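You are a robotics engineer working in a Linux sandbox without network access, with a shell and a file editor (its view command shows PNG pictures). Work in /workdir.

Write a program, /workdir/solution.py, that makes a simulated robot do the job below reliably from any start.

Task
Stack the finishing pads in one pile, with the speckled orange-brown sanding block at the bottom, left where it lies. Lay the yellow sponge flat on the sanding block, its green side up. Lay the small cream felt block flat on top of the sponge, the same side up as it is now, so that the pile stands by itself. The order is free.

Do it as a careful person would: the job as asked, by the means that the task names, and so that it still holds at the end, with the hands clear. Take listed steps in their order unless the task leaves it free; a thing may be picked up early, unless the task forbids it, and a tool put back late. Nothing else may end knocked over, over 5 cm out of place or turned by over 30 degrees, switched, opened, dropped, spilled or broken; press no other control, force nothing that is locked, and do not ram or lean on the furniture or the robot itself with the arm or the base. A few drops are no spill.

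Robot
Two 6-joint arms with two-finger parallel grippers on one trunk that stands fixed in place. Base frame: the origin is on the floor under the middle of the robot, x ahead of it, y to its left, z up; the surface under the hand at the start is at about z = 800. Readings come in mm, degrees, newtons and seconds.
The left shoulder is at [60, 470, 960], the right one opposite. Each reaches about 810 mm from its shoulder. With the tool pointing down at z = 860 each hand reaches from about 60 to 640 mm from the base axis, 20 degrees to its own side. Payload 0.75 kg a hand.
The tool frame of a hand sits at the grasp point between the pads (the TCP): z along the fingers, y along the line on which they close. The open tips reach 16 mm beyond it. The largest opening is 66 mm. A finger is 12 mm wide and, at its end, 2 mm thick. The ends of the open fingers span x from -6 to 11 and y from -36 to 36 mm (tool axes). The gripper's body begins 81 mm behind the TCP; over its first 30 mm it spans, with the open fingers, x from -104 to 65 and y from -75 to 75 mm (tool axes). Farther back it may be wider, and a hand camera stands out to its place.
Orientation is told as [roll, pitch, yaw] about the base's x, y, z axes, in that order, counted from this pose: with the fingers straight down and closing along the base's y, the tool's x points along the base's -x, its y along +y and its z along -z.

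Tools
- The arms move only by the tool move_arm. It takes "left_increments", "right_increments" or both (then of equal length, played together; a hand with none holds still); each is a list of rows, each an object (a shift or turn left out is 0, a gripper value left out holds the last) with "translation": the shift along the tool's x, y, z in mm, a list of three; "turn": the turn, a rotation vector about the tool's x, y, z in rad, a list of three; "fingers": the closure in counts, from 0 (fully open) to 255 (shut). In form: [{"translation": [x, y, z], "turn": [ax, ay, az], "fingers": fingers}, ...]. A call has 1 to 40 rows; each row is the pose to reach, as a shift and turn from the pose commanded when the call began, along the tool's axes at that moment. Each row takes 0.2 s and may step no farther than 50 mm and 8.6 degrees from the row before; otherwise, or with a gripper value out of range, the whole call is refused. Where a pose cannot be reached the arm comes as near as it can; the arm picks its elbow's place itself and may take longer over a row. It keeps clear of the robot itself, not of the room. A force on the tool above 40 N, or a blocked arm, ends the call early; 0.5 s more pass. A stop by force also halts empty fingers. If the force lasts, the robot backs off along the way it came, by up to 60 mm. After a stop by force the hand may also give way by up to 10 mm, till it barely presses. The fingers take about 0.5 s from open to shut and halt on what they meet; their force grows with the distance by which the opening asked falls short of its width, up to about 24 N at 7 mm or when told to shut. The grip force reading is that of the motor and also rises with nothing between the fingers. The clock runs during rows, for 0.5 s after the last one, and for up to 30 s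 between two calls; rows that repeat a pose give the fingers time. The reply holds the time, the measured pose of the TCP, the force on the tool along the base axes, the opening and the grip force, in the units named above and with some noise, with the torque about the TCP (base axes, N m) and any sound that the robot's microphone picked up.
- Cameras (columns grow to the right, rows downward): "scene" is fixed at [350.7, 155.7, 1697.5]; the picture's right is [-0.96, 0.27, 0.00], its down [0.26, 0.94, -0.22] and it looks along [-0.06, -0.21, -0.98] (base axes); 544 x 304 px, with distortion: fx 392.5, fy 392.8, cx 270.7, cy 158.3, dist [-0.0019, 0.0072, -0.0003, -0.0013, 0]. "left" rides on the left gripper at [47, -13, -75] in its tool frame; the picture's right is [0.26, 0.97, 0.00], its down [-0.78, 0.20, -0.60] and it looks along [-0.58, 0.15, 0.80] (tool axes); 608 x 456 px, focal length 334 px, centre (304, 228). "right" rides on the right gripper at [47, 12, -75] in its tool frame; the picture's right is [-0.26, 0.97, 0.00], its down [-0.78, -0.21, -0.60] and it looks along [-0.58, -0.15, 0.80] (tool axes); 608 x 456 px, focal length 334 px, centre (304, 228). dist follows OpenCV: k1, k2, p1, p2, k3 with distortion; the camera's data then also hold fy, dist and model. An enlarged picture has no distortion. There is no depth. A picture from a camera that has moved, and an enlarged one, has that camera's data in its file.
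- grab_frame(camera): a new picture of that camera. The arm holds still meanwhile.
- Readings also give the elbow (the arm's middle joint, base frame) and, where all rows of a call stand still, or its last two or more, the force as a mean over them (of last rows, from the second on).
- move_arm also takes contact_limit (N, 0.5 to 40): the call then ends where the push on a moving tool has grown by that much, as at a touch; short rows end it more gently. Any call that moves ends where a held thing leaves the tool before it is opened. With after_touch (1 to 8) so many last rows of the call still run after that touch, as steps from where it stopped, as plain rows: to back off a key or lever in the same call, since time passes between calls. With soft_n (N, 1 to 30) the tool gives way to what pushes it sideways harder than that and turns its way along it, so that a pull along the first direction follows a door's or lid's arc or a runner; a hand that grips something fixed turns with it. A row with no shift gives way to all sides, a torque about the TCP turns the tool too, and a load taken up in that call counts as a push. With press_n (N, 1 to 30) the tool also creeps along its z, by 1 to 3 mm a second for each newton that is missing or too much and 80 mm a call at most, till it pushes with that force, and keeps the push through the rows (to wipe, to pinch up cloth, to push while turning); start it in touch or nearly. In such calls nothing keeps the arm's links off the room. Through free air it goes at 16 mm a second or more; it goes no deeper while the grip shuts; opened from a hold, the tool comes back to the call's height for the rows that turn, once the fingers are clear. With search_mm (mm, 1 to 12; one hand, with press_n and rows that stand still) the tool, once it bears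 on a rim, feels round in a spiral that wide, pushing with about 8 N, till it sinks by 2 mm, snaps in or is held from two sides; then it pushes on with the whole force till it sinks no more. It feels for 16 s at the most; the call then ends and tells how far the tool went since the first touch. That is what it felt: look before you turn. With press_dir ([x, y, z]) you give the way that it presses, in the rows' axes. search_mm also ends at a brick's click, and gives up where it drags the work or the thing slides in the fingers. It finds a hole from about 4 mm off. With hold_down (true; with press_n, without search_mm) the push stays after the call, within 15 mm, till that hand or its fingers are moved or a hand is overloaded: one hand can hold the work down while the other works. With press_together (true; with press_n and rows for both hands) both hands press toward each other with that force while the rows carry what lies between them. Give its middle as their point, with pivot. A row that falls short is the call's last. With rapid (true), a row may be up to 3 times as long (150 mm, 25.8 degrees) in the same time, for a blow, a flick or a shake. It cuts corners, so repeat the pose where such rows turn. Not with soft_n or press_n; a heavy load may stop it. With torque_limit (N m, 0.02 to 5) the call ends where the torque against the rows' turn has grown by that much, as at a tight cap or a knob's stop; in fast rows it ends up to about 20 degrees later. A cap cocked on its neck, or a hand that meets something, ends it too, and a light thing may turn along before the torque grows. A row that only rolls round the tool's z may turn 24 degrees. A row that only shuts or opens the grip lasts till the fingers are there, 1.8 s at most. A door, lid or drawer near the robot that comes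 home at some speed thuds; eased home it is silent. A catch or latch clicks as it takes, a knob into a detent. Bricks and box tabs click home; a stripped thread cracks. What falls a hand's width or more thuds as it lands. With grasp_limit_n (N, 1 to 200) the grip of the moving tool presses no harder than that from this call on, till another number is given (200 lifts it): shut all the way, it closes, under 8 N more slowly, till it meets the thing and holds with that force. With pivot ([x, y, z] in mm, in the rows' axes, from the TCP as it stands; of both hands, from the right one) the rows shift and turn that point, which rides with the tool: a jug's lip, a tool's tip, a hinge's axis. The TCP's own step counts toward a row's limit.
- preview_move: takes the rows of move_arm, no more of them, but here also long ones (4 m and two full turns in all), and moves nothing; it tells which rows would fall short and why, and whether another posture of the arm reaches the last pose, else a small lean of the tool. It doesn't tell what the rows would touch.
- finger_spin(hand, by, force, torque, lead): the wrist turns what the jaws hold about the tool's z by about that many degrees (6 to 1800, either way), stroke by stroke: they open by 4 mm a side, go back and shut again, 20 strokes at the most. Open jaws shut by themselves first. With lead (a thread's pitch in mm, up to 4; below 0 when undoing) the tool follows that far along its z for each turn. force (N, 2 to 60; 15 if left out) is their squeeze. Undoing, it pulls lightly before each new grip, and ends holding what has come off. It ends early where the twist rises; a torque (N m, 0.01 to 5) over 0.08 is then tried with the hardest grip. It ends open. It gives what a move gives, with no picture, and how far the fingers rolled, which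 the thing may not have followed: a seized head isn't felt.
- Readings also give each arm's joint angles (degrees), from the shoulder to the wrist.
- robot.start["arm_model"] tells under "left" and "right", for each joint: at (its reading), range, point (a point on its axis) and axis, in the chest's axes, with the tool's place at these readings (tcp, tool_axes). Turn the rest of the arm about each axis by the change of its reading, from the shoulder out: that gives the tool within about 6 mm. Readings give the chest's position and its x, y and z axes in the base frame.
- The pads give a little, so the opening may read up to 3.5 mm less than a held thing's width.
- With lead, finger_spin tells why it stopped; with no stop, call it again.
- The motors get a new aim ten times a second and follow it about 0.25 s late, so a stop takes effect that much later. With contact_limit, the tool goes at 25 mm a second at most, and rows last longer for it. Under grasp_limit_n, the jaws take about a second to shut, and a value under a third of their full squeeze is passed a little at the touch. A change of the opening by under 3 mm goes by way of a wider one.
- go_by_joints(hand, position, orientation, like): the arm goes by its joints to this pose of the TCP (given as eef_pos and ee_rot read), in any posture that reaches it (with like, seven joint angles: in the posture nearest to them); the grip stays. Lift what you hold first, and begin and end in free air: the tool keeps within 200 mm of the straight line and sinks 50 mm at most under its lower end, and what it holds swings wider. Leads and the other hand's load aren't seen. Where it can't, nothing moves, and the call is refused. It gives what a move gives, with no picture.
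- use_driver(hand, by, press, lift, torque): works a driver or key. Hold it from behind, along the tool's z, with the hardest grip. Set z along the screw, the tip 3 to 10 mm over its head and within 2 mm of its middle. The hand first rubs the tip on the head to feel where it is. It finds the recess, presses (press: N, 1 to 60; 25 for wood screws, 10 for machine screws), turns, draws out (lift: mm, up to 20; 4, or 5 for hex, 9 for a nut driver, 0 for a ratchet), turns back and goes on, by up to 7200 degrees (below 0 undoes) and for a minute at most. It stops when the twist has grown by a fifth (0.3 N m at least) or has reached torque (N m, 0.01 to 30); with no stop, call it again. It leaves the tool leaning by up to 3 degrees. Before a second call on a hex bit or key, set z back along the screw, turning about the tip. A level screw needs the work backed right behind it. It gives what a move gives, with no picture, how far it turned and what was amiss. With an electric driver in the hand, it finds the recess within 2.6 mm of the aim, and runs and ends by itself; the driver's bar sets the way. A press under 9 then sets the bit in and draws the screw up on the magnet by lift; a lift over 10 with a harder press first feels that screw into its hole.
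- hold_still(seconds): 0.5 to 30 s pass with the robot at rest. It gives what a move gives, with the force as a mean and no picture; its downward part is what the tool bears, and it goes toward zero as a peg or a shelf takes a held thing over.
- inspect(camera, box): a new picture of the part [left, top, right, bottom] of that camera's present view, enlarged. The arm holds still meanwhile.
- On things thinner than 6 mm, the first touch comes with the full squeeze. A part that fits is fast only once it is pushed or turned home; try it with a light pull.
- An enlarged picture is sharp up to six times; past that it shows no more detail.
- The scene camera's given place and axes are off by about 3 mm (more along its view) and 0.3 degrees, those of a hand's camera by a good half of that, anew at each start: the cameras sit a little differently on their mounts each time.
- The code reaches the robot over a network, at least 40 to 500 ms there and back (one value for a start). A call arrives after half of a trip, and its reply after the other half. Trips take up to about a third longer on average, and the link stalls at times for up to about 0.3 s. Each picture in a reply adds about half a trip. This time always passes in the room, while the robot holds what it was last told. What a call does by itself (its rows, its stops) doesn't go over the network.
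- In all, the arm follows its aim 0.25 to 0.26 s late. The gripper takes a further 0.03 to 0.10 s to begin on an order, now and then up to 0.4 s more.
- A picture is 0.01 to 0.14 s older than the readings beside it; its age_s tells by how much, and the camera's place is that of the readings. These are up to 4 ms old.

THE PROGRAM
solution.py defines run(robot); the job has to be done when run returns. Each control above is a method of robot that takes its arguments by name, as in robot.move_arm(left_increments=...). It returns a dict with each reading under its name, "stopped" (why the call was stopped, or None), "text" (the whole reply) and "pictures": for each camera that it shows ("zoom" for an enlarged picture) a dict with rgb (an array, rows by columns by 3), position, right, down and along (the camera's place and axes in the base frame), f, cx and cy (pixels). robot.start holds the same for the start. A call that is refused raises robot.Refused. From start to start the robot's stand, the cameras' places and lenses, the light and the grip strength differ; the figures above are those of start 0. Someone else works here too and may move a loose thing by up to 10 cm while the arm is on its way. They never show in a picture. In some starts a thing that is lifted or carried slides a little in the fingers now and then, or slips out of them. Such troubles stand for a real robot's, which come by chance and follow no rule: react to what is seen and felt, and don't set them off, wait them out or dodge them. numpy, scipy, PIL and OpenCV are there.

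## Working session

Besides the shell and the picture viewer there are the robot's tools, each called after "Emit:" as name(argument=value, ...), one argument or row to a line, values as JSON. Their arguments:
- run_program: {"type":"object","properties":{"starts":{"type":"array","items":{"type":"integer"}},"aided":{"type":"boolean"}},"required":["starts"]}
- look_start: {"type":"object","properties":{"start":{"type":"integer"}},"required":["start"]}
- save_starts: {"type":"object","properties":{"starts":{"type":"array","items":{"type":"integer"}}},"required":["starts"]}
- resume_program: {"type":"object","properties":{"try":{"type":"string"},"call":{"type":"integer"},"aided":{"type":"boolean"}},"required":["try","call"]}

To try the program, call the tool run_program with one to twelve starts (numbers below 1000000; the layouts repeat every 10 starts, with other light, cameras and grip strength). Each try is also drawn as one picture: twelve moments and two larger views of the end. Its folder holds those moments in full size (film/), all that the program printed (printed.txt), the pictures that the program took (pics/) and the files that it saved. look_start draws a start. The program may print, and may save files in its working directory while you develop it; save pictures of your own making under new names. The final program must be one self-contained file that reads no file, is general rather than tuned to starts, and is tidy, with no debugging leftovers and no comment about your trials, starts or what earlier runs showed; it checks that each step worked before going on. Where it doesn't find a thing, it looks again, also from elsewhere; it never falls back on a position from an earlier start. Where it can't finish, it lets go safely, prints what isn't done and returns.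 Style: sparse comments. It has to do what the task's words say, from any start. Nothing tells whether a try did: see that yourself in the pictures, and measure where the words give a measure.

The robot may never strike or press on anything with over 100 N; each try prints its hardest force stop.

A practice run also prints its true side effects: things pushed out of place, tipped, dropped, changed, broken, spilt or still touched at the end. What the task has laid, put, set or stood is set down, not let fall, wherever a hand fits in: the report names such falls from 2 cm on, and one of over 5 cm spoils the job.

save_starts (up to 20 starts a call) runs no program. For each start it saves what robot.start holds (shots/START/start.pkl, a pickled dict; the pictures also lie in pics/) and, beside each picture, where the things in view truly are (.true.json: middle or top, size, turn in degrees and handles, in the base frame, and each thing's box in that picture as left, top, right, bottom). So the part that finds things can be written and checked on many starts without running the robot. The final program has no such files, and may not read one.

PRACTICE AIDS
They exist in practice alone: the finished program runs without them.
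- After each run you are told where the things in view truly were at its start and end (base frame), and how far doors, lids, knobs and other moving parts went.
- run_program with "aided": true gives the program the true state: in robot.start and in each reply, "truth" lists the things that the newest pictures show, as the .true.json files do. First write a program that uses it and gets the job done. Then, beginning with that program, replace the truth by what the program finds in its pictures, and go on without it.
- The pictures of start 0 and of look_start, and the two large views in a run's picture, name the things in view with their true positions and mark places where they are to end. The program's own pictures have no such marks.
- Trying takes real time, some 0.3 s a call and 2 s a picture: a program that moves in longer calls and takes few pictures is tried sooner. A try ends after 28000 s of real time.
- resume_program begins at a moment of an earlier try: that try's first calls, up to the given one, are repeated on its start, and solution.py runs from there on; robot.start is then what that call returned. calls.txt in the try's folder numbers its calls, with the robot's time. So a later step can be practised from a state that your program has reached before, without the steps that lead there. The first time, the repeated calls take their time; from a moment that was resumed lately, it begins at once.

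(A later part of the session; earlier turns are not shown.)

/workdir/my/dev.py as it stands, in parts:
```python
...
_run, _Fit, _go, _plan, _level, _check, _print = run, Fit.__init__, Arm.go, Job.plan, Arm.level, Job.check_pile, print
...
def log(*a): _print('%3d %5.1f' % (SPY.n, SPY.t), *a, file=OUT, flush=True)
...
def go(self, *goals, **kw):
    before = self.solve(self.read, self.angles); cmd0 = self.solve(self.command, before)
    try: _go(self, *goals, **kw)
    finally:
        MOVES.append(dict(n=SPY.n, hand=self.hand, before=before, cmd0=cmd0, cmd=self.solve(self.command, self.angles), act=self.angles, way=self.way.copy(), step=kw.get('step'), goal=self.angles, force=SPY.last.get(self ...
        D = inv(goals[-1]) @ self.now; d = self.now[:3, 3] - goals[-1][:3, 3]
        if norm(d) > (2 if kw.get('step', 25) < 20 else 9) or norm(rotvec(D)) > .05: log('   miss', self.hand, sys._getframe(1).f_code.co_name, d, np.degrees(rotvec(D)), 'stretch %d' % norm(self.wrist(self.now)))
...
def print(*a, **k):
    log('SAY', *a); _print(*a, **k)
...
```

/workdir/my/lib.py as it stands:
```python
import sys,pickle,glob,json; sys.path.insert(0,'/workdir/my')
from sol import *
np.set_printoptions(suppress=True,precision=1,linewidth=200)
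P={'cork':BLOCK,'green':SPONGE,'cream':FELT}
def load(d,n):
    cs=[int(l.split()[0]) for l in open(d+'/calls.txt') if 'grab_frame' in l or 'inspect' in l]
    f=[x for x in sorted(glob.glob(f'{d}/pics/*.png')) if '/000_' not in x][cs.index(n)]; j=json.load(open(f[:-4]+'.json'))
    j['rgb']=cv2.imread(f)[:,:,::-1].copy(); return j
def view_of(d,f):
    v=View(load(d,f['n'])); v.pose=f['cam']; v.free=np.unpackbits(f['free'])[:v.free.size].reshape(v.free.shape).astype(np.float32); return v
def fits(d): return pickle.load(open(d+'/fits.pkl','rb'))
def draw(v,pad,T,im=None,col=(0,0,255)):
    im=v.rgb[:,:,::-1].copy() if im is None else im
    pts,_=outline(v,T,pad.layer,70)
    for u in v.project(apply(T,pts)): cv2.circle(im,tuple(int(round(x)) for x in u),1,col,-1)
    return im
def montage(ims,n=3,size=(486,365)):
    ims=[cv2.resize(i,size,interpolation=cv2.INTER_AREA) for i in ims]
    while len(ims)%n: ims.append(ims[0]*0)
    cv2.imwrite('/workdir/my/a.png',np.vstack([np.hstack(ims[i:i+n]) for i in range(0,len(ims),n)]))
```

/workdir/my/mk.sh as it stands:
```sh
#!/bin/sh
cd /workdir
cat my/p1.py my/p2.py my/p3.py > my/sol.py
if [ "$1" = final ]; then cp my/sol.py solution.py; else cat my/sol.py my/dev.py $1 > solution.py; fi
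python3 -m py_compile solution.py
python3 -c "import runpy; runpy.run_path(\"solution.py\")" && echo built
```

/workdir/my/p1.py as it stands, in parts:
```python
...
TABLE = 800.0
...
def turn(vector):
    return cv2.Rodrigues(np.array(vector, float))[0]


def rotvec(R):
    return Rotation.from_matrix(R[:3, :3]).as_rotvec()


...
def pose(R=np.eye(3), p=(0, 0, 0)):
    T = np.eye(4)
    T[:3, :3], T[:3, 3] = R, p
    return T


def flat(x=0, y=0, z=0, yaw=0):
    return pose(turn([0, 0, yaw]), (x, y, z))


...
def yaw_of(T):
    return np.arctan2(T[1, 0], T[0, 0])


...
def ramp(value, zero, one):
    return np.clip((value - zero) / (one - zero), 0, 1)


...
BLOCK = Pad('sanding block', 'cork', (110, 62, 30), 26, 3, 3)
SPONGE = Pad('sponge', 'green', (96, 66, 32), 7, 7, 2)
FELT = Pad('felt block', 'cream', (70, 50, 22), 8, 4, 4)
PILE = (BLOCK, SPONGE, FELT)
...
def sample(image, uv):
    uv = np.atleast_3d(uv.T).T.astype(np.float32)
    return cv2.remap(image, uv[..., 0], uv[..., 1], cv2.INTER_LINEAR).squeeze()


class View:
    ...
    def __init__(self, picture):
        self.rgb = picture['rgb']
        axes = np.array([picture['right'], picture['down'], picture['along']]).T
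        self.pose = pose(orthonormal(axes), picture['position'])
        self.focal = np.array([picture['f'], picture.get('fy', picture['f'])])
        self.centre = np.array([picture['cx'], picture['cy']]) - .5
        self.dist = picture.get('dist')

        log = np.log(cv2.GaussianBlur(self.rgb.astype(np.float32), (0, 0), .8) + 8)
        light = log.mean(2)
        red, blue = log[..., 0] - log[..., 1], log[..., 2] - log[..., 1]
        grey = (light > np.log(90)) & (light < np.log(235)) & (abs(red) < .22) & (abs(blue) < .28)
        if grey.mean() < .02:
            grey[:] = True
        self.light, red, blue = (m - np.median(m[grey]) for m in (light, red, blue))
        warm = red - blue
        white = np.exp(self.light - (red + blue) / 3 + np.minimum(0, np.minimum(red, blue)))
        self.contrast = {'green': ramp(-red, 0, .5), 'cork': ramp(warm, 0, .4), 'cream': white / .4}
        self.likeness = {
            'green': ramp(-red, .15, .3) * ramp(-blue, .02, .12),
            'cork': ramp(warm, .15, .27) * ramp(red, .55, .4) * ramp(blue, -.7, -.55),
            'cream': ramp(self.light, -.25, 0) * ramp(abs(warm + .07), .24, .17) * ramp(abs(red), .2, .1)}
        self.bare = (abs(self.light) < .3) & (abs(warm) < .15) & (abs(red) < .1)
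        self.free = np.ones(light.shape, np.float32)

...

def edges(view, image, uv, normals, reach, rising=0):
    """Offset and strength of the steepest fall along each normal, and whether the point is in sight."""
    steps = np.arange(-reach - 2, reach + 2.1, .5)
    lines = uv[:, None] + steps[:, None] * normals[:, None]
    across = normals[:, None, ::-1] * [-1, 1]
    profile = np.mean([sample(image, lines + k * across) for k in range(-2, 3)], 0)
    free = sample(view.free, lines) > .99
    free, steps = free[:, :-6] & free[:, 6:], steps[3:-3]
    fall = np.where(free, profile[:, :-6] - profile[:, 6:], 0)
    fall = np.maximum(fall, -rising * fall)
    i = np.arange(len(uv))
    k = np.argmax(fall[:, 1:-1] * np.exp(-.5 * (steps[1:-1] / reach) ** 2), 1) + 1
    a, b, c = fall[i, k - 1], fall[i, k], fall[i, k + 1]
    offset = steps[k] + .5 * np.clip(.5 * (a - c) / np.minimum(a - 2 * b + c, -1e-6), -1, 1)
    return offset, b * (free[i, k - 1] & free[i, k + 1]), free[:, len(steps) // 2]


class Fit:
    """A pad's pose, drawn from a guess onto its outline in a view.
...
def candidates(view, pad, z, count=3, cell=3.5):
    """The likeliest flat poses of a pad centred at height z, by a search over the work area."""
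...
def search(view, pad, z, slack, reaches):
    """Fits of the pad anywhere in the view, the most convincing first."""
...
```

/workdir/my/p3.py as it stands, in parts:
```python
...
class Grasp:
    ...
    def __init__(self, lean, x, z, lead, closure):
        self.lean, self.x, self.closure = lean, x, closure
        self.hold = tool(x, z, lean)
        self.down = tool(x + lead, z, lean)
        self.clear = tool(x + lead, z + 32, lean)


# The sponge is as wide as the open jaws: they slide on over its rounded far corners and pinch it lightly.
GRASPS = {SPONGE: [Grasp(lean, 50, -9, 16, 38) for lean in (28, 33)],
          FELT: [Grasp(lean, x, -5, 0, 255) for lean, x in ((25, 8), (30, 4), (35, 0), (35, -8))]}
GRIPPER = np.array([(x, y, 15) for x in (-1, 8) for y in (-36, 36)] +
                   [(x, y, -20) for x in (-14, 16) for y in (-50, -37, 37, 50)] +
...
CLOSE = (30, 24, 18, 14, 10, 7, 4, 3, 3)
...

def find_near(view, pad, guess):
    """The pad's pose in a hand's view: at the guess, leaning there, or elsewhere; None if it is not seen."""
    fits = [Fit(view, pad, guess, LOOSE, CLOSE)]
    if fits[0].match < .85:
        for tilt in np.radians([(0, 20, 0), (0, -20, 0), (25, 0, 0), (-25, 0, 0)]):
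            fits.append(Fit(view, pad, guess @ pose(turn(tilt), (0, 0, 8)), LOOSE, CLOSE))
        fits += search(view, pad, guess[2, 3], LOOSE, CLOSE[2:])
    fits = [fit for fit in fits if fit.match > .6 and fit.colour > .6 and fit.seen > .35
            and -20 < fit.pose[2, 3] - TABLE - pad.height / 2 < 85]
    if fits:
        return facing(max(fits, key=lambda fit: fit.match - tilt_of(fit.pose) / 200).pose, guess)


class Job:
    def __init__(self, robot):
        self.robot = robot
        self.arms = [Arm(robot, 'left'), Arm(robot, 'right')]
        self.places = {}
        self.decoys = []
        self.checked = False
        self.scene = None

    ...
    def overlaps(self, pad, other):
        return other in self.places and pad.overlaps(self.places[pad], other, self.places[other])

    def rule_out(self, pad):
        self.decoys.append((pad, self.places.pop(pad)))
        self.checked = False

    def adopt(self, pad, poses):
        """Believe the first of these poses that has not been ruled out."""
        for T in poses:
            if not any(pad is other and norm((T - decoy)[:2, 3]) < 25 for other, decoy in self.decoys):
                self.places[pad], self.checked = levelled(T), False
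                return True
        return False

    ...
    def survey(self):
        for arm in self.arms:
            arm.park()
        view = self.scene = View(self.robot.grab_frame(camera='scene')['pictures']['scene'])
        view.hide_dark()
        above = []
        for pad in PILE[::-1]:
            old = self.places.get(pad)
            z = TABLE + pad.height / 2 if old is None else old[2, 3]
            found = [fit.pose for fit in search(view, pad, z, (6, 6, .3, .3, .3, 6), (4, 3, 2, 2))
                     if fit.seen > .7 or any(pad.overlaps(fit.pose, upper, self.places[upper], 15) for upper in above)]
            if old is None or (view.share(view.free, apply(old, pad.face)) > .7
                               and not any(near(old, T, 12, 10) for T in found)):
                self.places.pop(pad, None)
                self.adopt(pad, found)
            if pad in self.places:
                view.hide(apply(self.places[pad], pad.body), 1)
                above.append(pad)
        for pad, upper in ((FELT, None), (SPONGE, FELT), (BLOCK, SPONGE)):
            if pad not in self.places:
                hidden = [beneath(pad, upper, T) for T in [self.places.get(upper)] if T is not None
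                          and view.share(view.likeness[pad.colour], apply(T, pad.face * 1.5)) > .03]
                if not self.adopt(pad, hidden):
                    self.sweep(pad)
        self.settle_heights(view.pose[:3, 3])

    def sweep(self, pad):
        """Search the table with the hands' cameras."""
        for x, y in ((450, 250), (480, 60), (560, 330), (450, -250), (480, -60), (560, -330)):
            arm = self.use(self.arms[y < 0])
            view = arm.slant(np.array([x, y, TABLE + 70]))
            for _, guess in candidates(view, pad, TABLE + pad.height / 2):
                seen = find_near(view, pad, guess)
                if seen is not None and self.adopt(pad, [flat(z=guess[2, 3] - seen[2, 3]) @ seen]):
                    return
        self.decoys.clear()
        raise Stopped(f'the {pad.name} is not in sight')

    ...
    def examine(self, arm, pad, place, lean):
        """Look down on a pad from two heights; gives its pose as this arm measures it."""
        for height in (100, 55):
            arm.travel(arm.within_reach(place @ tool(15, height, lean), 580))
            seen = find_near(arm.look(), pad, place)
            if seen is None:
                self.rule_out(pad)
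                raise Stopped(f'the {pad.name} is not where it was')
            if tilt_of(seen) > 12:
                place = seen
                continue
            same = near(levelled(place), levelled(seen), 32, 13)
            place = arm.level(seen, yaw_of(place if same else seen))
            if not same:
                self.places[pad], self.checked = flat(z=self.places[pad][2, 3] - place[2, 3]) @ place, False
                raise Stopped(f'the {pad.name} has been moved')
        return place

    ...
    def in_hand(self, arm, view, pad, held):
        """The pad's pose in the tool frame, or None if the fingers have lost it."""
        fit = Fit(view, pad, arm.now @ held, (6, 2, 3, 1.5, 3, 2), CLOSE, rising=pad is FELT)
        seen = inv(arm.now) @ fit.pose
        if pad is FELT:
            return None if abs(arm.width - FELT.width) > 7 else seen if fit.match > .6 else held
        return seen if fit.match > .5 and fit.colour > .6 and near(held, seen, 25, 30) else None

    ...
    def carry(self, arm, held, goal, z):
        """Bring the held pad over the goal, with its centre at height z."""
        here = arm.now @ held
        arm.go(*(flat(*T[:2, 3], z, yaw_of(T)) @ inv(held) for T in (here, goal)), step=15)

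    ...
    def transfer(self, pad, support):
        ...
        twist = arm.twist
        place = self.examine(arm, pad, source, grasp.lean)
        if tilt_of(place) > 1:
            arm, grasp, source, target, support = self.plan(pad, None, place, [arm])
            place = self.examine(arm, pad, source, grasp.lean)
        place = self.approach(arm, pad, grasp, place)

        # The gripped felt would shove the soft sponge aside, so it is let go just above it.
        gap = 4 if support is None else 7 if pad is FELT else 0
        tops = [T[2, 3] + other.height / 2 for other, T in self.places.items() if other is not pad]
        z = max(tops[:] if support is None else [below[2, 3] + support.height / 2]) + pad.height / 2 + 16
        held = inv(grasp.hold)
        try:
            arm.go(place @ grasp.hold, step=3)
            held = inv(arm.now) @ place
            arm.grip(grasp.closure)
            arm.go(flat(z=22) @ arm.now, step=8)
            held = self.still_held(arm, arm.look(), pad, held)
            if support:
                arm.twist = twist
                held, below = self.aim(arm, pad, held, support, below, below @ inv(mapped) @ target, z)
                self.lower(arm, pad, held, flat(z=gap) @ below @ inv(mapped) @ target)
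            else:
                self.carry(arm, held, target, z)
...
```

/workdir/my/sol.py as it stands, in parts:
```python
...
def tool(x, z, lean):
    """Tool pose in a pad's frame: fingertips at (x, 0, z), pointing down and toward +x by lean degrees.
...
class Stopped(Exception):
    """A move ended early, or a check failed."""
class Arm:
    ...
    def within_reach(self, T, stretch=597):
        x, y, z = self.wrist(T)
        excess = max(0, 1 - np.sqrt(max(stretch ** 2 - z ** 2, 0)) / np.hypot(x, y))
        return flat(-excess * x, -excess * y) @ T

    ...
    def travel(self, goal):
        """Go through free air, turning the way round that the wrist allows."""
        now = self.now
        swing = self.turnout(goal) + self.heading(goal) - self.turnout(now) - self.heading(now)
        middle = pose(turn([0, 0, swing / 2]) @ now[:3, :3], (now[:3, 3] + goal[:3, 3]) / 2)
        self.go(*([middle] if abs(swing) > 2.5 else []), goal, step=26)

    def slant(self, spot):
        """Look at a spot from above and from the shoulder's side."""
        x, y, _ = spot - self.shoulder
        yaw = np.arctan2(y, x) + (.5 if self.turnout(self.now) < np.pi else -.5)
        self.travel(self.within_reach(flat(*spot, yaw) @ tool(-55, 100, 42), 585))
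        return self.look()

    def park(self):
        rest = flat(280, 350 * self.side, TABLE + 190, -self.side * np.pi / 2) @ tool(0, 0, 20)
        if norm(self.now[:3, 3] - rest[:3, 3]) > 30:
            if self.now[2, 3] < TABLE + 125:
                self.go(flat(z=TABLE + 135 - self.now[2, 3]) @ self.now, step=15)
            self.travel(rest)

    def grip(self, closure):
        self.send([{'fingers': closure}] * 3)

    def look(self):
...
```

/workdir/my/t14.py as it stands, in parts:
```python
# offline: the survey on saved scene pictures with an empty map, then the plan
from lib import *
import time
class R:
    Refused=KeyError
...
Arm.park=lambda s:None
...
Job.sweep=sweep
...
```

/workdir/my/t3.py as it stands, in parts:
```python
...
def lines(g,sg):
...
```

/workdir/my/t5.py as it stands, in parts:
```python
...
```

View /workdir/my/a.png

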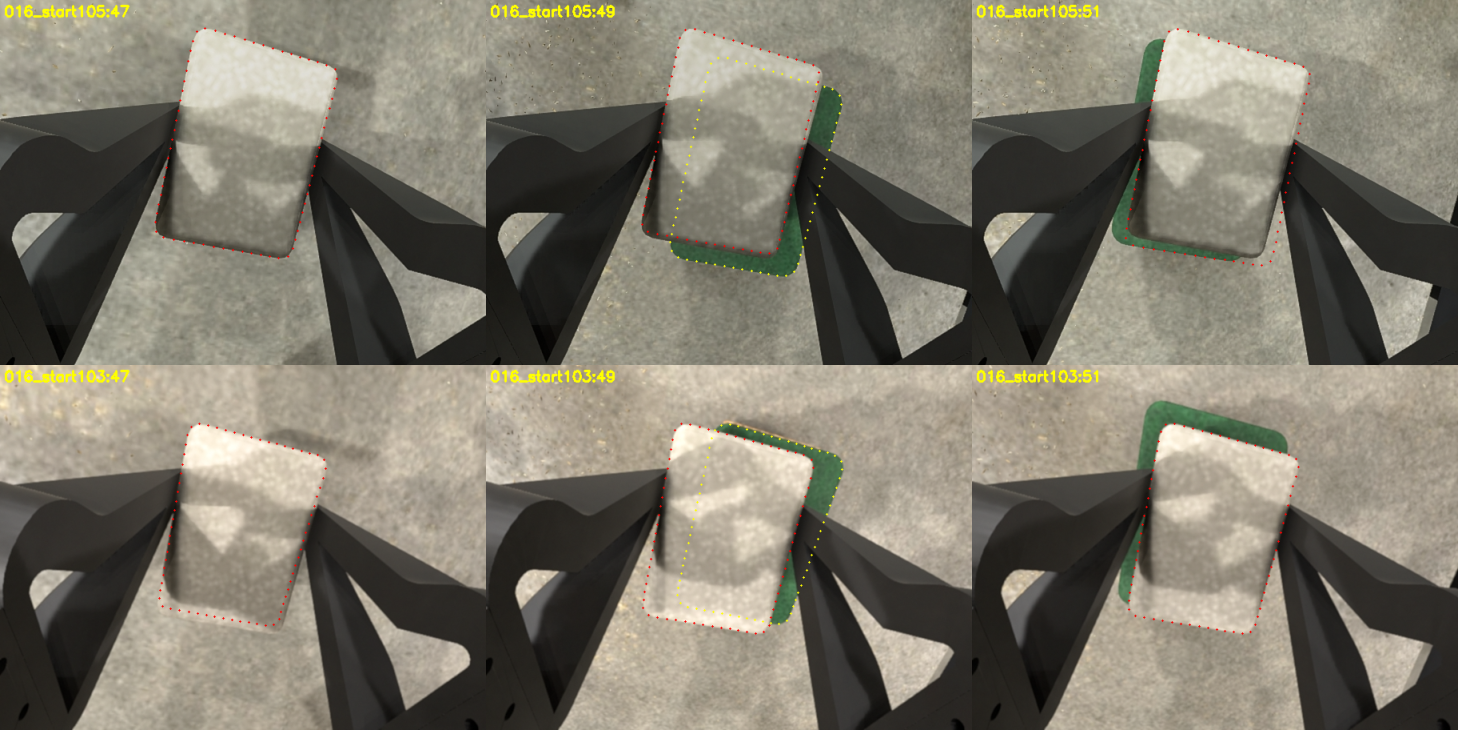

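```bash
cd /workdir && python3 - <<'E'
s=open('my/p1.py').read()
s=s.replace('''def edges(view, image, uv, normals, reach, rising=0):
    """Offset and strength of the steepest fall along each normal, and whether the point is in sight."""''','''def edges(view, image, uv, normals, reach, rising=False):
    """Offset and strength of the steepest fall along each normal, and whether the point is in sight.

    With rising, a rise counts too, unless it starts on the sponge's green.
    """''')
s=s.replace('''    fall = np.maximum(fall, -rising * fall)
''','''    if rising:
        fall = np.maximum(fall, -fall * (sample(view.contrast['green'], lines[:, :-6]) < .25))
''')
open('my/p1.py','w').write(s)
E
my/mk.sh; cat > my/t15.py <<'E'
from lib import *
rng=np.random.default_rng(0)
def est(v,guess,mode):
    wide=Fit(v,FELT,guess,(6,1,3,1,4,1),CLOSE,rising=True)
    if mode==0: return wide
    nar=Fit(v,FELT,guess,(2,1,1,1,1,1),(10,7,4,3,3),rising=True)
    return nar if nar.match>wide.match-.12 else wide
res={0:[],1:[]}; sl={0:[],1:[]}
for d in sorted(glob.glob('runs/016_start*')+glob.glob('runs/014_start*')):
    F=[f for f in fits(d) if f['who']=='in_hand' and f['pad']=='cream'][:3]
    if len(F)<3 or '104' in d: continue
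    V=[view_of(d,f) for f in F]
    best=max(F,key=lambda f:f['q'][0]); ref=inv(best['cam'])@best['pose']
    g0=inv(F[0]['cam'])@F[0]['guess']; D=inv(ref)@g0; g0=ref@pose(turn([0,rotvec(D)[1],0]),[D[0,3],0,D[2,3]])
    line=d[5:]
    for mode in (0,1):
        h=g0; line+=' ||'
        for v in V:
            f=est(v,v.pose@h,mode); h=inv(v.pose)@f.pose; D=inv(g0)@h
            line+=' m%.2f z%4.1f p%4.1f'%(f.match,D[2,3],np.degrees(rotvec(D)[1])); res[mode].append((D[2,3],np.degrees(rotvec(D)[1])))
            for k in range(3):
                E=pose(turn([0,np.radians(rng.uniform(-8,8)),0]),[rng.uniform(-6,6),0,rng.uniform(-5,5)])
                f=est(v,v.pose@ref@E,mode); D=inv(v.pose@ref)@f.pose; sl[mode].append((D[0,3],D[2,3],np.degrees(rotvec(D)[1])))
    print(line)
for m in (0,1): print(m,np.std(res[m],0),np.abs(res[m]).max(0),'slide',np.percentile(np.abs(sl[m]),[50,90,100],axis=0).ravel())
E
python3 my/t15.py; cat > my/t16.py <<'E'
from lib import *
out={k:[] for k in P}
for d in sorted(glob.glob('runs/01[456]_start*')):
    for f in fits(d):
        if f['who'] in('examine','find_near') and f['q'][0]>.9 and f['q'][1]>.6: out[f['pad']].append((round(float(f['q'][2]),2),d[5:],f['n']))
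for k in out: print(k,len(out[k]),sorted(out[k])[:6])
E
python3 my/t16.py
```

```text
built
014_start1 || m0.96 z 0.5 p-0.1 m0.85 z 0.8 p 0.6 m0.93 z 0.5 p-0.4 || m0.96 z 0.5 p-0.1 m0.85 z 0.6 p-0.0 m0.94 z 0.6 p-0.2
014_start5 || m0.99 z 0.3 p 0.4 m0.94 z-1.8 p-3.0 m0.91 z-1.8 p-1.8 || m0.98 z 0.3 p 0.3 m0.84 z-1.7 p-1.3 m0.90 z-1.8 p-1.5
014_start6 || m0.91 z 0.2 p 0.5 m0.93 z 0.4 p-0.6 m0.93 z 0.3 p 0.8 || m0.92 z 0.2 p 0.3 m0.93 z 0.3 p-0.2 m0.93 z 0.4 p 0.3
016_start100 || m0.88 z 0.2 p 0.2 m0.91 z 0.3 p-0.9 m0.92 z 0.2 p 0.6 || m0.88 z 0.2 p 0.1 m0.90 z 0.2 p-0.5 m0.93 z 0.2 p 0.1
016_start101 || m0.96 z-0.3 p-0.4 m0.93 z-0.1 p-0.3 m0.95 z-0.2 p-0.9 || m0.96 z-0.2 p-0.2 m0.91 z-0.1 p-0.2 m0.94 z-0.1 p-0.4
016_start102 || m1.00 z-0.1 p-0.2 m0.91 z-0.2 p-1.2 m0.97 z-0.5 p-0.1 || m1.00 z-0.1 p-0.1 m0.88 z-0.1 p-0.6 m0.97 z-0.4 p-0.3
016_start103 || m0.90 z 0.2 p 0.4 m0.95 z 0.6 p-0.2 m0.89 z 0.5 p 1.2 || m0.92 z 0.2 p 0.2 m0.94 z 0.5 p 0.0 m0.88 z 0.6 p 0.6
016_start105 || m1.00 z 0.0 p 0.1 m0.89 z-2.1 p 2.4 m0.85 z-2.0 p 3.4 || m1.00 z-0.0 p 0.1 m0.90 z-0.2 p-0.6 m0.84 z-0.4 p-0.0
016_start106 || m0.90 z 0.5 p 0.3 m0.94 z 0.8 p-0.6 m0.95 z 0.7 p 0.8 || m0.88 z 0.5 p 0.2 m0.94 z 0.7 p-0.2 m0.96 z 0.8 p 0.3
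016_start107 || m0.92 z 0.5 p-0.0 m0.95 z-1.7 p 4.6 m0.96 z-2.2 p 3.9 || m0.92 z 0.4 p-0.1 m0.89 z-2.8 p 1.5 m0.94 z-2.9 p 2.1
016_start108 || m0.98 z 0.0 p 0.3 m0.94 z-0.1 p-0.8 m0.97 z-0.2 p 0.1 || m0.98 z 0.0 p 0.2 m0.95 z-0.1 p-0.4 m0.97 z-0.2 p-0.1
016_start109 || m0.92 z 0.2 p 0.4 m0.95 z 0.5 p-0.5 m0.96 z 0.4 p 0.7 || m0.92 z 0.2 p 0.2 m0.95 z 0.4 p-0.2 m0.96 z 0.4 p 0.3
0 [0.9 1.4] [2.2 4.6] slide [0.1 0.2 0.8 0.2 2.  2.2 1.1 2.5 3.8]
1 [0.9 0.6] [2.9 2.1] slide [0.1 0.3 1.2 0.3 2.1 4.7 2.7 3.9 8.2]
cork 55 [(0.54, '016_start104', 5), (0.61, '016_start104', 64), (0.84, '016_start104', 72), (0.86, '016_start104', 70), (0.93, '016_start101', 5), (0.94, '015_start11', 7)]
green 105 [(1.0, '014_start1', 9), (1.0, '014_start1', 11), (1.0, '014_start1', 33), (1.0, '014_start1', 35), (1.0, '014_start5', 9), (1.0, '014_start5', 11)]
cream 52 [(1.0, '014_start1', 37), (1.0, '014_start1', 39), (1.0, '014_start5', 37), (1.0, '014_start5', 39), (1.0, '014_start6', 37), (1.0, '014_start6', 39)]
```

```bash
cd /workdir && python3 - <<'E'
s=open('my/p1.py').read()
s=s.replace("'cork': ramp(warm, .15, .27)","'cork': ramp(warm, .12, .22)")
open('my/p1.py','w').write(s)
s=open('my/p3.py').read()
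def rep(a,b):
    global s
    assert s.count(a)==1,(s.count(a),a)
    s=s.replace(a,b)
rep('''        self.clear = tool(x + lead, z + 32, lean)
''','''        self.clear = tool(x + lead, z + 32, lean)

    def squared(self, held):
        """The pad's pose in the tool frame once the jaws have centred and squared it."""
        D = self.hold @ held
        return inv(self.hold) @ pose(turn(rotvec(D) * (0, 1, 0)), D[:3, 3] * (1, 0, 1))
''')
rep('''def find_near(view, pad, guess):''','''def find_near(view, pad, guess, share=.35):''')
rep('''fit.match > .6 and fit.colour > .6 and fit.seen > .35
''','''fit.match > .6 and fit.match + fit.colour > 1.35 and fit.seen > share
''')
rep('''            found = [fit.pose for fit in search(view, pad, z, (6, 6, .3, .3, .3, 6), (4, 3, 2, 2))
                     if fit.seen > .7 or any(pad.overlaps(fit.pose, upper, self.places[upper], 15) for upper in above)]
''','''            fits = search(view, pad, z, (6, 6, .3, .3, .3, 6), (4, 3, 2, 2))
            if fits and min(fits[0].match, fits[0].colour, fits[0].seen) > .93:
                self.decoys[pad].clear()
            found = [fit.pose for fit in fits
                     if fit.seen > .7 or any(pad.overlaps(fit.pose, upper, self.places[upper], 15) for upper in above)]
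''')
rep("self.decoys = []","self.decoys = {pad: [] for pad in PILE}")
rep("self.decoys.append((pad, self.places.pop(pad)))","self.decoys[pad].append(self.places.pop(pad))")
rep("if not any(pad is other and norm((T - decoy)[:2, 3]) < 25 for other, decoy in self.decoys):","if all(norm((T - decoy)[:2, 3]) > 25 for decoy in self.decoys[pad]):")
rep('''                seen = find_near(view, pad, guess)
                if seen is not None and self.adopt(pad, [flat(z=guess[2, 3] - seen[2, 3]) @ seen]):
                    return
        self.decoys.clear()
''','''                seen = find_near(arm.slant(guess[:3, 3] + (0, 0, 30)), pad, guess, .8)
                if seen is not None:
                    self.places[pad], self.checked = flat(*seen[:2, 3], guess[2, 3], yaw_of(seen)), False
                    return
''')
rep("for _, guess in candidates(view, pad, TABLE + pad.height / 2):","for _, guess in candidates(view, pad, TABLE + pad.height / 2, count=2):")
rep('''        for height in (100, 55):
            arm.travel(arm.within_reach(place @ tool(15, height, lean), 580))
            seen = find_near(arm.look(), pad, place)
            if seen is None:
''','''        for heights in ((100, 135), (55, 75)):
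            for height in heights:
                arm.travel(arm.within_reach(place @ tool(15, height, lean), 580))
                seen = find_near(arm.look(), pad, place)
                if seen is not None:
                    break
            else:
''')
rep('''        fit = Fit(view, pad, arm.now @ held, (6, 2, 3, 1.5, 3, 2), CLOSE, rising=pad is FELT)
''','''        slack = (6, 1, 3, 1, 4, 1) if pad is FELT else (6, 2, 3, 1.5, 5, 2)
        fit = Fit(view, pad, arm.now @ held, slack, CLOSE, rising=pad is FELT)
''')
rep("held = inv(arm.now) @ place\n","held = grasp.squared(inv(arm.now) @ place)\n")
rep("7 if pad is FELT else 0","8 if pad is FELT else 0")
rep("pad.height / 2 + 16","pad.height / 2 + gap + 12")
open('my/p3.py','w').write(s)
E
python3 - <<'E'
import pickle
keys={tuple(pickle.load(open(f'/workdir/shots/{s}/start.pkl','rb'))['left_eef_pos']):s for s in range(20)}
open('/workdir/my/inj.py','w').write('''

# ---- fault injection (development only)
KEYS = %r
''' % {tuple(map(float,k)):v for k,v in keys.items()} + r'''
PLAN = {0: ('drop', SPONGE, .86), 1: ('drop', SPONGE, .62), 2: ('drop', FELT, .5), 3: ('move', FELT, (0, 95, 0)), 4: ('move', FELT, (-30, 40, 80)),
        5: ('move', SPONGE, (40, -60, 40)), 6: ('map', BLOCK, (50, -45, 0)), 7: ('drop', FELT, .72), 8: ('aim', FELT, 0), 9: ('drop', SPONGE, .5),
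        10: ('drop', FELT, .85), 11: ('move', SPONGE, (-50, 40, -50)), 12: ('aim', SPONGE, 0), 13: ('move', FELT, (90, -30, -45)), 14: ('move', SPONGE, (60, 0, 90)),
        15: ('drop', FELT, .25), 16: ('drop', SPONGE, .72), 17: ('hit', FELT, 0), 18: ('drop', FELT, .62), 19: ('drop', SPONGE, .3)}
_aim, _transfer, _run2, _lower = Job.aim, Job.transfer, run, Job.lower
FAULT = [None]
def aim(self, arm, pad, held, support, below, target, z):
    f = FAULT[0]
    if f and f[0] == 'drop' and f[1] is pad:
        FAULT[0] = None; here = arm.now @ held; p = here[:3, 3] + f[2] * (target - here)[:3, 3]
        self.carry(arm, held, flat(*p, yaw_of(here)), z); log('INJECT drop'); arm.grip(0)
        if pad is SPONGE: arm.go(arm.now @ held @ flat(14) @ inv(held), step=8)
        arm.grip(GRASPS[pad][0].closure); raise Stopped('injected drop')
    if f and f[0] == 'aim' and f[1] is pad:
        FAULT[0] = None; log('INJECT aim'); below = flat(40, 20) @ below; target = flat(40, 20) @ target
    return _aim(self, arm, pad, held, support, below, target, z)
def transfer(self, pad, support):
    f = FAULT[0]
    if f and f[0] == 'move' and f[1] is pad:
        FAULT[0] = None; old = self.places[pad]; spot = flat(f[2][0], f[2][1]) @ old @ flat(yaw=np.radians(f[2][2]))
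        self.free_spots = lambda pad: [spot]
        _transfer(self, pad, None); del self.free_spots; log('INJECT moved')
        for arm in self.arms: arm.park()
        self.places[pad] = old
    if f and f[0] == 'map':
        FAULT[0] = None; log('INJECT map'); self.places[f[1]] = flat(*f[2][:2]) @ self.places[f[1]]
    _transfer(self, pad, support)
def lower(self, arm, pad, held, target):
    f = FAULT[0]
    if f and f[0] == 'hit' and f[1] is pad:
        FAULT[0] = None; log('INJECT hit'); target = flat(z=-11) @ target
    return _lower(self, arm, pad, held, target)
Job.aim, Job.transfer, Job.lower = aim, transfer, lower
def run(robot):
    k = min(KEYS, key=lambda k: norm(np.subtract(k, robot.start['left_eef_pos'])))
    FAULT[0] = PLAN[KEYS[k]]; _print('fault', FAULT[0][0], FAULT[0][1].name, FAULT[0][2]); _run2(robot)
''')
print(len(keys))
E
my/mk.sh my/inj.py; python3 my/t5.py 2>&1 | tail -3 | cut -c1-200; python3 my/t14.py runs/016_start10{1,4} | cut -c1-170
```

```text
20
built
17 cr: (OK 0.94 m1.00 s1.0 c1.0) [432,-311 0.23 m0.38 s0.6 c1.0) [538,-132 0.22 m0.50 s1.0 c1.0)
18 cr: (OK 0.92 m1.00 s1.0 c1.0) [406,-314 0.24 m0.36 s0.7 c1.0) [468,-495 0.22 m0.30 s1.0 c1.0)
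19 cr: (OK 0.94 m1.00 s1.0 c1.0) [423,213 0.25 m0.26 s0.9 c0.9) [485,-75 0.24 m0.54 s1.0 c1.0)
016_start101 005 ('cr', [489, 134, 811]) ('gr', [487, -224, 816]) ('co', [489, -45, 815]) ('green', 'cork', 'right', 33, 50, array([489., -45., 846.]), 90) 3.8s
016_start101 041 ('cr', [489, 134, 811]) ('gr', [489, -47, 846]) ('co', [489, -47, 815]) ('cream', 'green', 'left', 35, -8, array([489., -47., 873.]), -82) 3.7s
016_start101 076 ('cr', [492, -45, 873]) ('gr', [492, -45, 846]) ('co', [491, -46, 815])  3.6s
016_start104 004 ('cr', [487, 131, 811]) ('gr', [484, -229, 816]) ('co', [487, -48, 815]) ('green', 'cork', 'right', 33, 50, array([487., -48., 846.]), 90) 3.7s
016_start104 009 ('cr', [487, 131, 811]) ('gr', [484, -229, 816]) ('co', [487, -48, 815]) ('green', 'cork', 'right', 33, 50, array([487., -48., 846.]), 90) 3.7s
016_start104 019 ('cr', [487, 131, 811]) ('gr', [484, -229, 816]) ('co', [487, -48, 815]) ('green', 'cork', 'right', 33, 50, array([487., -48., 846.]), 90) 3.7s
```

```bash
cd /workdir && cat my/p1.py
```

```text
"""Stack the sponge on the sanding block and the felt block on the sponge.

Lengths are in mm and poses are 4x4 matrices in the base frame. A pad's frame
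sits at its centre, with x along its length and z up.
"""
import itertools

import cv2
import numpy as np
from numpy.linalg import inv, norm
from scipy.spatial.transform import Rotation

TABLE = 800.0
OPENING = 66.0


# ---------------------------------------------------------------- geometry

def turn(vector):
    return cv2.Rodrigues(np.array(vector, float))[0]


def rotvec(R):
    return Rotation.from_matrix(R[:3, :3]).as_rotvec()


def orthonormal(R):
    return turn(rotvec(np.array(R)))


def pose(R=np.eye(3), p=(0, 0, 0)):
    T = np.eye(4)
    T[:3, :3], T[:3, 3] = R, p
    return T


def flat(x=0, y=0, z=0, yaw=0):
    return pose(turn([0, 0, yaw]), (x, y, z))


def apply(T, points):
    return np.asarray(points, float) @ T[:3, :3].T + T[:3, 3]


def yaw_of(T):
    return np.arctan2(T[1, 0], T[0, 0])


def tilt_of(T):
    return np.degrees(np.arccos(np.clip(T[2, 2], -1, 1)))


def levelled(T):
    return flat(*T[:3, 3], yaw_of(T))


def facing(T, other):
    """The same pad pose, taken from the end that matches the other pose."""
    return T if T[:3, 0] @ other[:3, 0] >= 0 else T @ flat(yaw=np.pi)


def near(A, B, mm, degrees):
    D = inv(A) @ facing(B, A)
    return norm(D[:3, 3]) < mm and np.degrees(norm(rotvec(D))) < degrees


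def between(A, B, mm, degrees):
    """Poses on the straight way from A to B, at most mm and degrees apart."""
    w, d = rotvec(B @ inv(A)), B[:3, 3] - A[:3, 3]
    n = int(max(norm(d) / mm, np.degrees(norm(w)) / degrees)) + 1
    return [pose(turn(w * k / n) @ A[:3, :3], A[:3, 3] + d * k / n) for k in range(1, n + 1)]


def ramp(value, zero, one):
    return np.clip((value - zero) / (one - zero), 0, 1)


def rounded_box(length, width, low, high, corner, edge):
    points = []
    for z, up in ((high - edge, 1), (low + edge, -1)):
        for b in np.radians([0, 30, 60, 90]):
            r = corner - edge + edge * np.cos(b)
            for quarter, (sx, sy) in enumerate(((1, 1), (-1, 1), (-1, -1), (1, -1))):
                for a in np.radians(90 * quarter + np.arange(0, 91, 30)):
                    points.append((sx * (length / 2 - corner) + r * np.cos(a),
                                   sy * (width / 2 - corner) + r * np.sin(a),
                                   z + up * edge * np.sin(b)))
    return np.array(points)


class Pad:
    """A pad's size, and the upper layer whose outline shows in its colour."""

    def __init__(self, name, colour, size, layer, corner, edge):
        self.name, self.colour = name, colour
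        self.length, self.width, self.height = size
        top = self.height / 2
        self.layer = rounded_box(self.length, self.width, top - layer, top, corner, edge)
        self.body = rounded_box(self.length, self.width, -top, top, corner, edge)
        grid = np.mgrid[-.4:.41:.1, -.4:.41:.1].reshape(2, -1).T
        self.face = np.c_[grid * size[:2], np.full(len(grid), top)]

    def distance(self, place, points, axes=3):
        """How far outside the pad the points lie; with axes=2, as seen from above."""
        half = np.array([self.length, self.width, self.height]) / 2
        return (abs(apply(inv(place), points)) - half)[..., :axes].max(-1)

    def overlaps(self, place, other, other_place, margin=0):
        return other.distance(other_place, apply(place, self.face * 1.25), 2).min() < margin


BLOCK = Pad('sanding block', 'cork', (110, 62, 30), 26, 3, 3)
SPONGE = Pad('sponge', 'green', (96, 66, 32), 7, 7, 2)
FELT = Pad('felt block', 'cream', (70, 50, 22), 8, 4, 4)
PILE = (BLOCK, SPONGE, FELT)


# ------------------------------------------------------------------ vision

def sample(image, uv):
    uv = np.atleast_3d(uv.T).T.astype(np.float32)
    return cv2.remap(image, uv[..., 0], uv[..., 1], cv2.INTER_LINEAR).squeeze()


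class View:
    """A picture with its camera model, colour maps and a mask of usable pixels."""

    def __init__(self, picture):
        self.rgb = picture['rgb']
        axes = np.array([picture['right'], picture['down'], picture['along']]).T
        self.pose = pose(orthonormal(axes), picture['position'])
        self.focal = np.array([picture['f'], picture.get('fy', picture['f'])])
        self.centre = np.array([picture['cx'], picture['cy']]) - .5
        self.dist = picture.get('dist')

        log = np.log(cv2.GaussianBlur(self.rgb.astype(np.float32), (0, 0), .8) + 8)
        light = log.mean(2)
        red, blue = log[..., 0] - log[..., 1], log[..., 2] - log[..., 1]
        grey = (light > np.log(90)) & (light < np.log(235)) & (abs(red) < .22) & (abs(blue) < .28)
        if grey.mean() < .02:
            grey[:] = True
        self.light, red, blue = (m - np.median(m[grey]) for m in (light, red, blue))
        warm = red - blue
        white = np.exp(self.light - (red + blue) / 3 + np.minimum(0, np.minimum(red, blue)))
        self.contrast = {'green': ramp(-red, 0, .5), 'cork': ramp(warm, 0, .4), 'cream': white / .4}
        self.likeness = {
            'green': ramp(-red, .15, .3) * ramp(-blue, .02, .12),
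            'cork': ramp(warm, .12, .22) * ramp(red, .55, .4) * ramp(blue, -.7, -.55),
            'cream': ramp(self.light, -.25, 0) * ramp(abs(warm + .07), .24, .17) * ramp(abs(red), .2, .1)}
        self.bare = (abs(self.light) < .3) & (abs(warm) < .15) & (abs(red) < .1)
        self.free = np.ones(light.shape, np.float32)

    def project(self, points):
        q = apply(inv(self.pose), points)
        xy = q[..., :2] / np.maximum(q[..., 2:], 5)
        if self.dist is not None:
            k1, k2, p1, p2, k3 = self.dist
            x, y = xy[..., 0], xy[..., 1]
            r = np.minimum(x * x + y * y, 2)
            gain = 1 + r * (k1 + r * (k2 + r * k3))
            xy = np.stack([x * gain + 2 * p1 * x * y + p2 * (r + 2 * x * x),
                           y * gain + p1 * (r + 2 * y * y) + 2 * p2 * x * y], -1)
        return xy * self.focal + self.centre

    def share(self, image, points):
        return sample(image.astype(np.float32), self.project(points)).mean()

    def hide(self, points, margin):
        hull = cv2.convexHull(np.round(self.project(points)).astype(np.int32))
        cv2.fillConvexPoly(self.free, hull, 0)
        cv2.polylines(self.free, [hull], True, 0, 2 * margin)

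    def hide_dark(self):
        dark = (self.light < -.5) & (self.contrast['green'] < .3)
        dark = cv2.morphologyEx(dark.astype(np.uint8), cv2.MORPH_OPEN, np.ones((5, 5)))
        self.free[cv2.dilate(dark, np.ones((5, 5))) > 0] = 0


def outline(view, T, shape, count=140):
    """Evenly spread points of the shape's silhouette, with outward normals in the picture."""
    uv = view.project(apply(T, shape))
    ring = cv2.convexHull(uv.astype(np.float32), returnPoints=False).ravel()
    ring = np.r_[ring, ring[0]]
    sides = np.diff(uv[ring], axis=0)
    lengths = np.hypot(*sides.T) + 1e-9
    run_up = np.r_[0, np.cumsum(lengths)]
    at = (np.arange(count) + .5) * run_up[-1] / count
    k = np.searchsorted(run_up, at) - 1
    part = ((at - run_up[k]) / lengths[k])[:, None]
    along = sides[k] / lengths[k, None]
    return shape[ring[k]] * (1 - part) + shape[ring[k + 1]] * part, along[:, ::-1] * [1, -1]


def edges(view, image, uv, normals, reach, rising=False):
    """Offset and strength of the steepest fall along each normal, and whether the point is in sight.

    With rising, a rise counts too, unless it starts on the sponge's green.
    """
    steps = np.arange(-reach - 2, reach + 2.1, .5)
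    lines = uv[:, None] + steps[:, None] * normals[:, None]
    across = normals[:, None, ::-1] * [-1, 1]
    profile = np.mean([sample(image, lines + k * across) for k in range(-2, 3)], 0)
    free = sample(view.free, lines) > .99
    free, steps = free[:, :-6] & free[:, 6:], steps[3:-3]
    fall = np.where(free, profile[:, :-6] - profile[:, 6:], 0)
    if rising:
        fall = np.maximum(fall, -fall * (sample(view.contrast['green'], lines[:, :-6]) < .25))
    i = np.arange(len(uv))
    k = np.argmax(fall[:, 1:-1] * np.exp(-.5 * (steps[1:-1] / reach) ** 2), 1) + 1
    a, b, c = fall[i, k - 1], fall[i, k], fall[i, k + 1]
    offset = steps[k] + .5 * np.clip(.5 * (a - c) / np.minimum(a - 2 * b + c, -1e-6), -1, 1)
    return offset, b * (free[i, k - 1] & free[i, k + 1]), free[:, len(steps) // 2]


class Fit:
    """A pad's pose, drawn from a guess onto its outline in a view.

    slack holds the spread of the guess: shifts in mm, then turns in degrees, in the pad's axes.
    """

    def __init__(self, view, pad, guess, slack, reaches, rising=False, whole=False):
        prior = (np.array(slack) * np.repeat([1, np.pi / 180], 3)) ** -2.
        probes = np.repeat([.05, .001], 3)

        def moved(x):
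            return guess @ pose(turn(x[3:]), x[:3])

        def misfit(x):
            return ((view.project(apply(moved(x), points)) - found) * normals).sum(1)

        x = np.zeros(6)
        for reach in reaches:
            points, normals = outline(view, moved(x), pad.body if whole else pad.layer)
            uv = view.project(apply(moved(x), points))
            offset, strength, in_sight = edges(view, view.contrast[pad.colour], uv, normals, reach, rising)
            found, trust = uv + offset[:, None] * normals, ramp(strength, .06, .26)
            for n in range(1, 5):
                r = misfit(x)
                J = np.stack([(misfit(x + e) - r) / e.sum() for e in np.diag(probes)], 1)
                w = trust / (1 + (r / max(.8, reach / 2 / n)) ** 2) / 4
                x = x - np.linalg.solve(J.T @ (J * w[:, None]) + np.diag(prior), J.T @ (w * r) + prior * x)
        self.pose = moved(x)
        self.seen = in_sight.mean()
        self.match = trust[abs(misfit(x)) < 1.8].sum() / max(in_sight.sum(), 1)
        face = view.project(apply(self.pose, pad.face))
        free = sample(view.free, face)
        self.colour = (sample(view.likeness[pad.colour], face) * free).sum() / max(free.sum(), 1)


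def candidates(view, pad, z, count=3, cell=3.5):
    """The likeliest flat poses of a pad centred at height z, by a search over the work area."""
    xs, ys = np.arange(200, 740, cell), np.arange(-500, 500, cell)
    uv = view.project(np.stack(np.meshgrid(xs, ys, z + pad.height / 2, indexing='ij'), -1)[:, :, 0])
    free, contrast, likeness = (sample(m, uv) for m in
                                (view.free, view.contrast[pad.colour], view.likeness[pad.colour]))
    layers = np.dstack([contrast * free, likeness * free, free])

    def means(region):
        sums = cv2.filter2D(layers, -1, np.float32(region / region.sum()), borderType=cv2.BORDER_CONSTANT)
        seen = np.maximum(sums[..., 2], .01)
        return sums[..., 0] / seen, sums[..., 1] / seen, seen

    half = int((np.hypot(pad.length, pad.width) / 2 + 12) / cell)
    a, b = np.mgrid[-half:half + 1, -half:half + 1] * cell
    yaws, scores = np.radians(np.arange(0, 180, 10)), []
    for yaw in yaws:
        u, v = a * np.cos(yaw) + b * np.sin(yaw), b * np.cos(yaw) - a * np.sin(yaw)
        du, dv = abs(u) - pad.length / 2, abs(v) - pad.width / 2
        steps, weights = [], []
        for side, out in (((dv < 0) & (u > 0), du), ((dv < 0) & (u < 0), du),
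                          ((du < 0) & (v > 0), dv), ((du < 0) & (v < 0), dv)):
            inner, outer = means(side & (abs(out + 7) < 5)), means(side & (abs(out - 7) < 5))
            steps.append(np.clip(inner[0] - outer[0], -1, 1))
            weights.append(ramp(np.minimum(inner[2], outer[2]), .1, .5))
        steps, weights = np.array(steps), np.array(weights)
        overall = (steps * weights).sum(0) / (weights.sum(0) + .5)
        weakest = np.where(weights > .5, steps, overall).min(0)
        _, alike, seen = means((du < -2) & (dv < -2))
        scores.append((overall + weakest) / 2 * alike ** 2 * ramp(seen, .15, .5))
    best, which, poses = np.max(scores, 0), np.argmax(scores, 0), []
    for _ in range(count):
        i, j = np.unravel_index(best.argmax(), best.shape)
        if best[i, j] < .1:
            break
        poses.append((best[i, j], flat(xs[i], ys[j], z, yaws[which[i, j]])))
        cv2.circle(best, (int(j), int(i)), int(pad.width / 2 / cell), 0, -1)
    return poses


def search(view, pad, z, slack, reaches):
    """Fits of the pad anywhere in the view, the most convincing first."""
    rated = []
    for score, guess in candidates(view, pad, z):
        fit = Fit(view, pad, guess, slack, reaches)
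        if fit.match > .55 and fit.colour > .6 and fit.seen > .25:
            rated.append((score * fit.match * fit.colour * fit.seen ** .5, fit))
    return [fit for _, fit in sorted(rated, key=lambda pair: -pair[0])]
```

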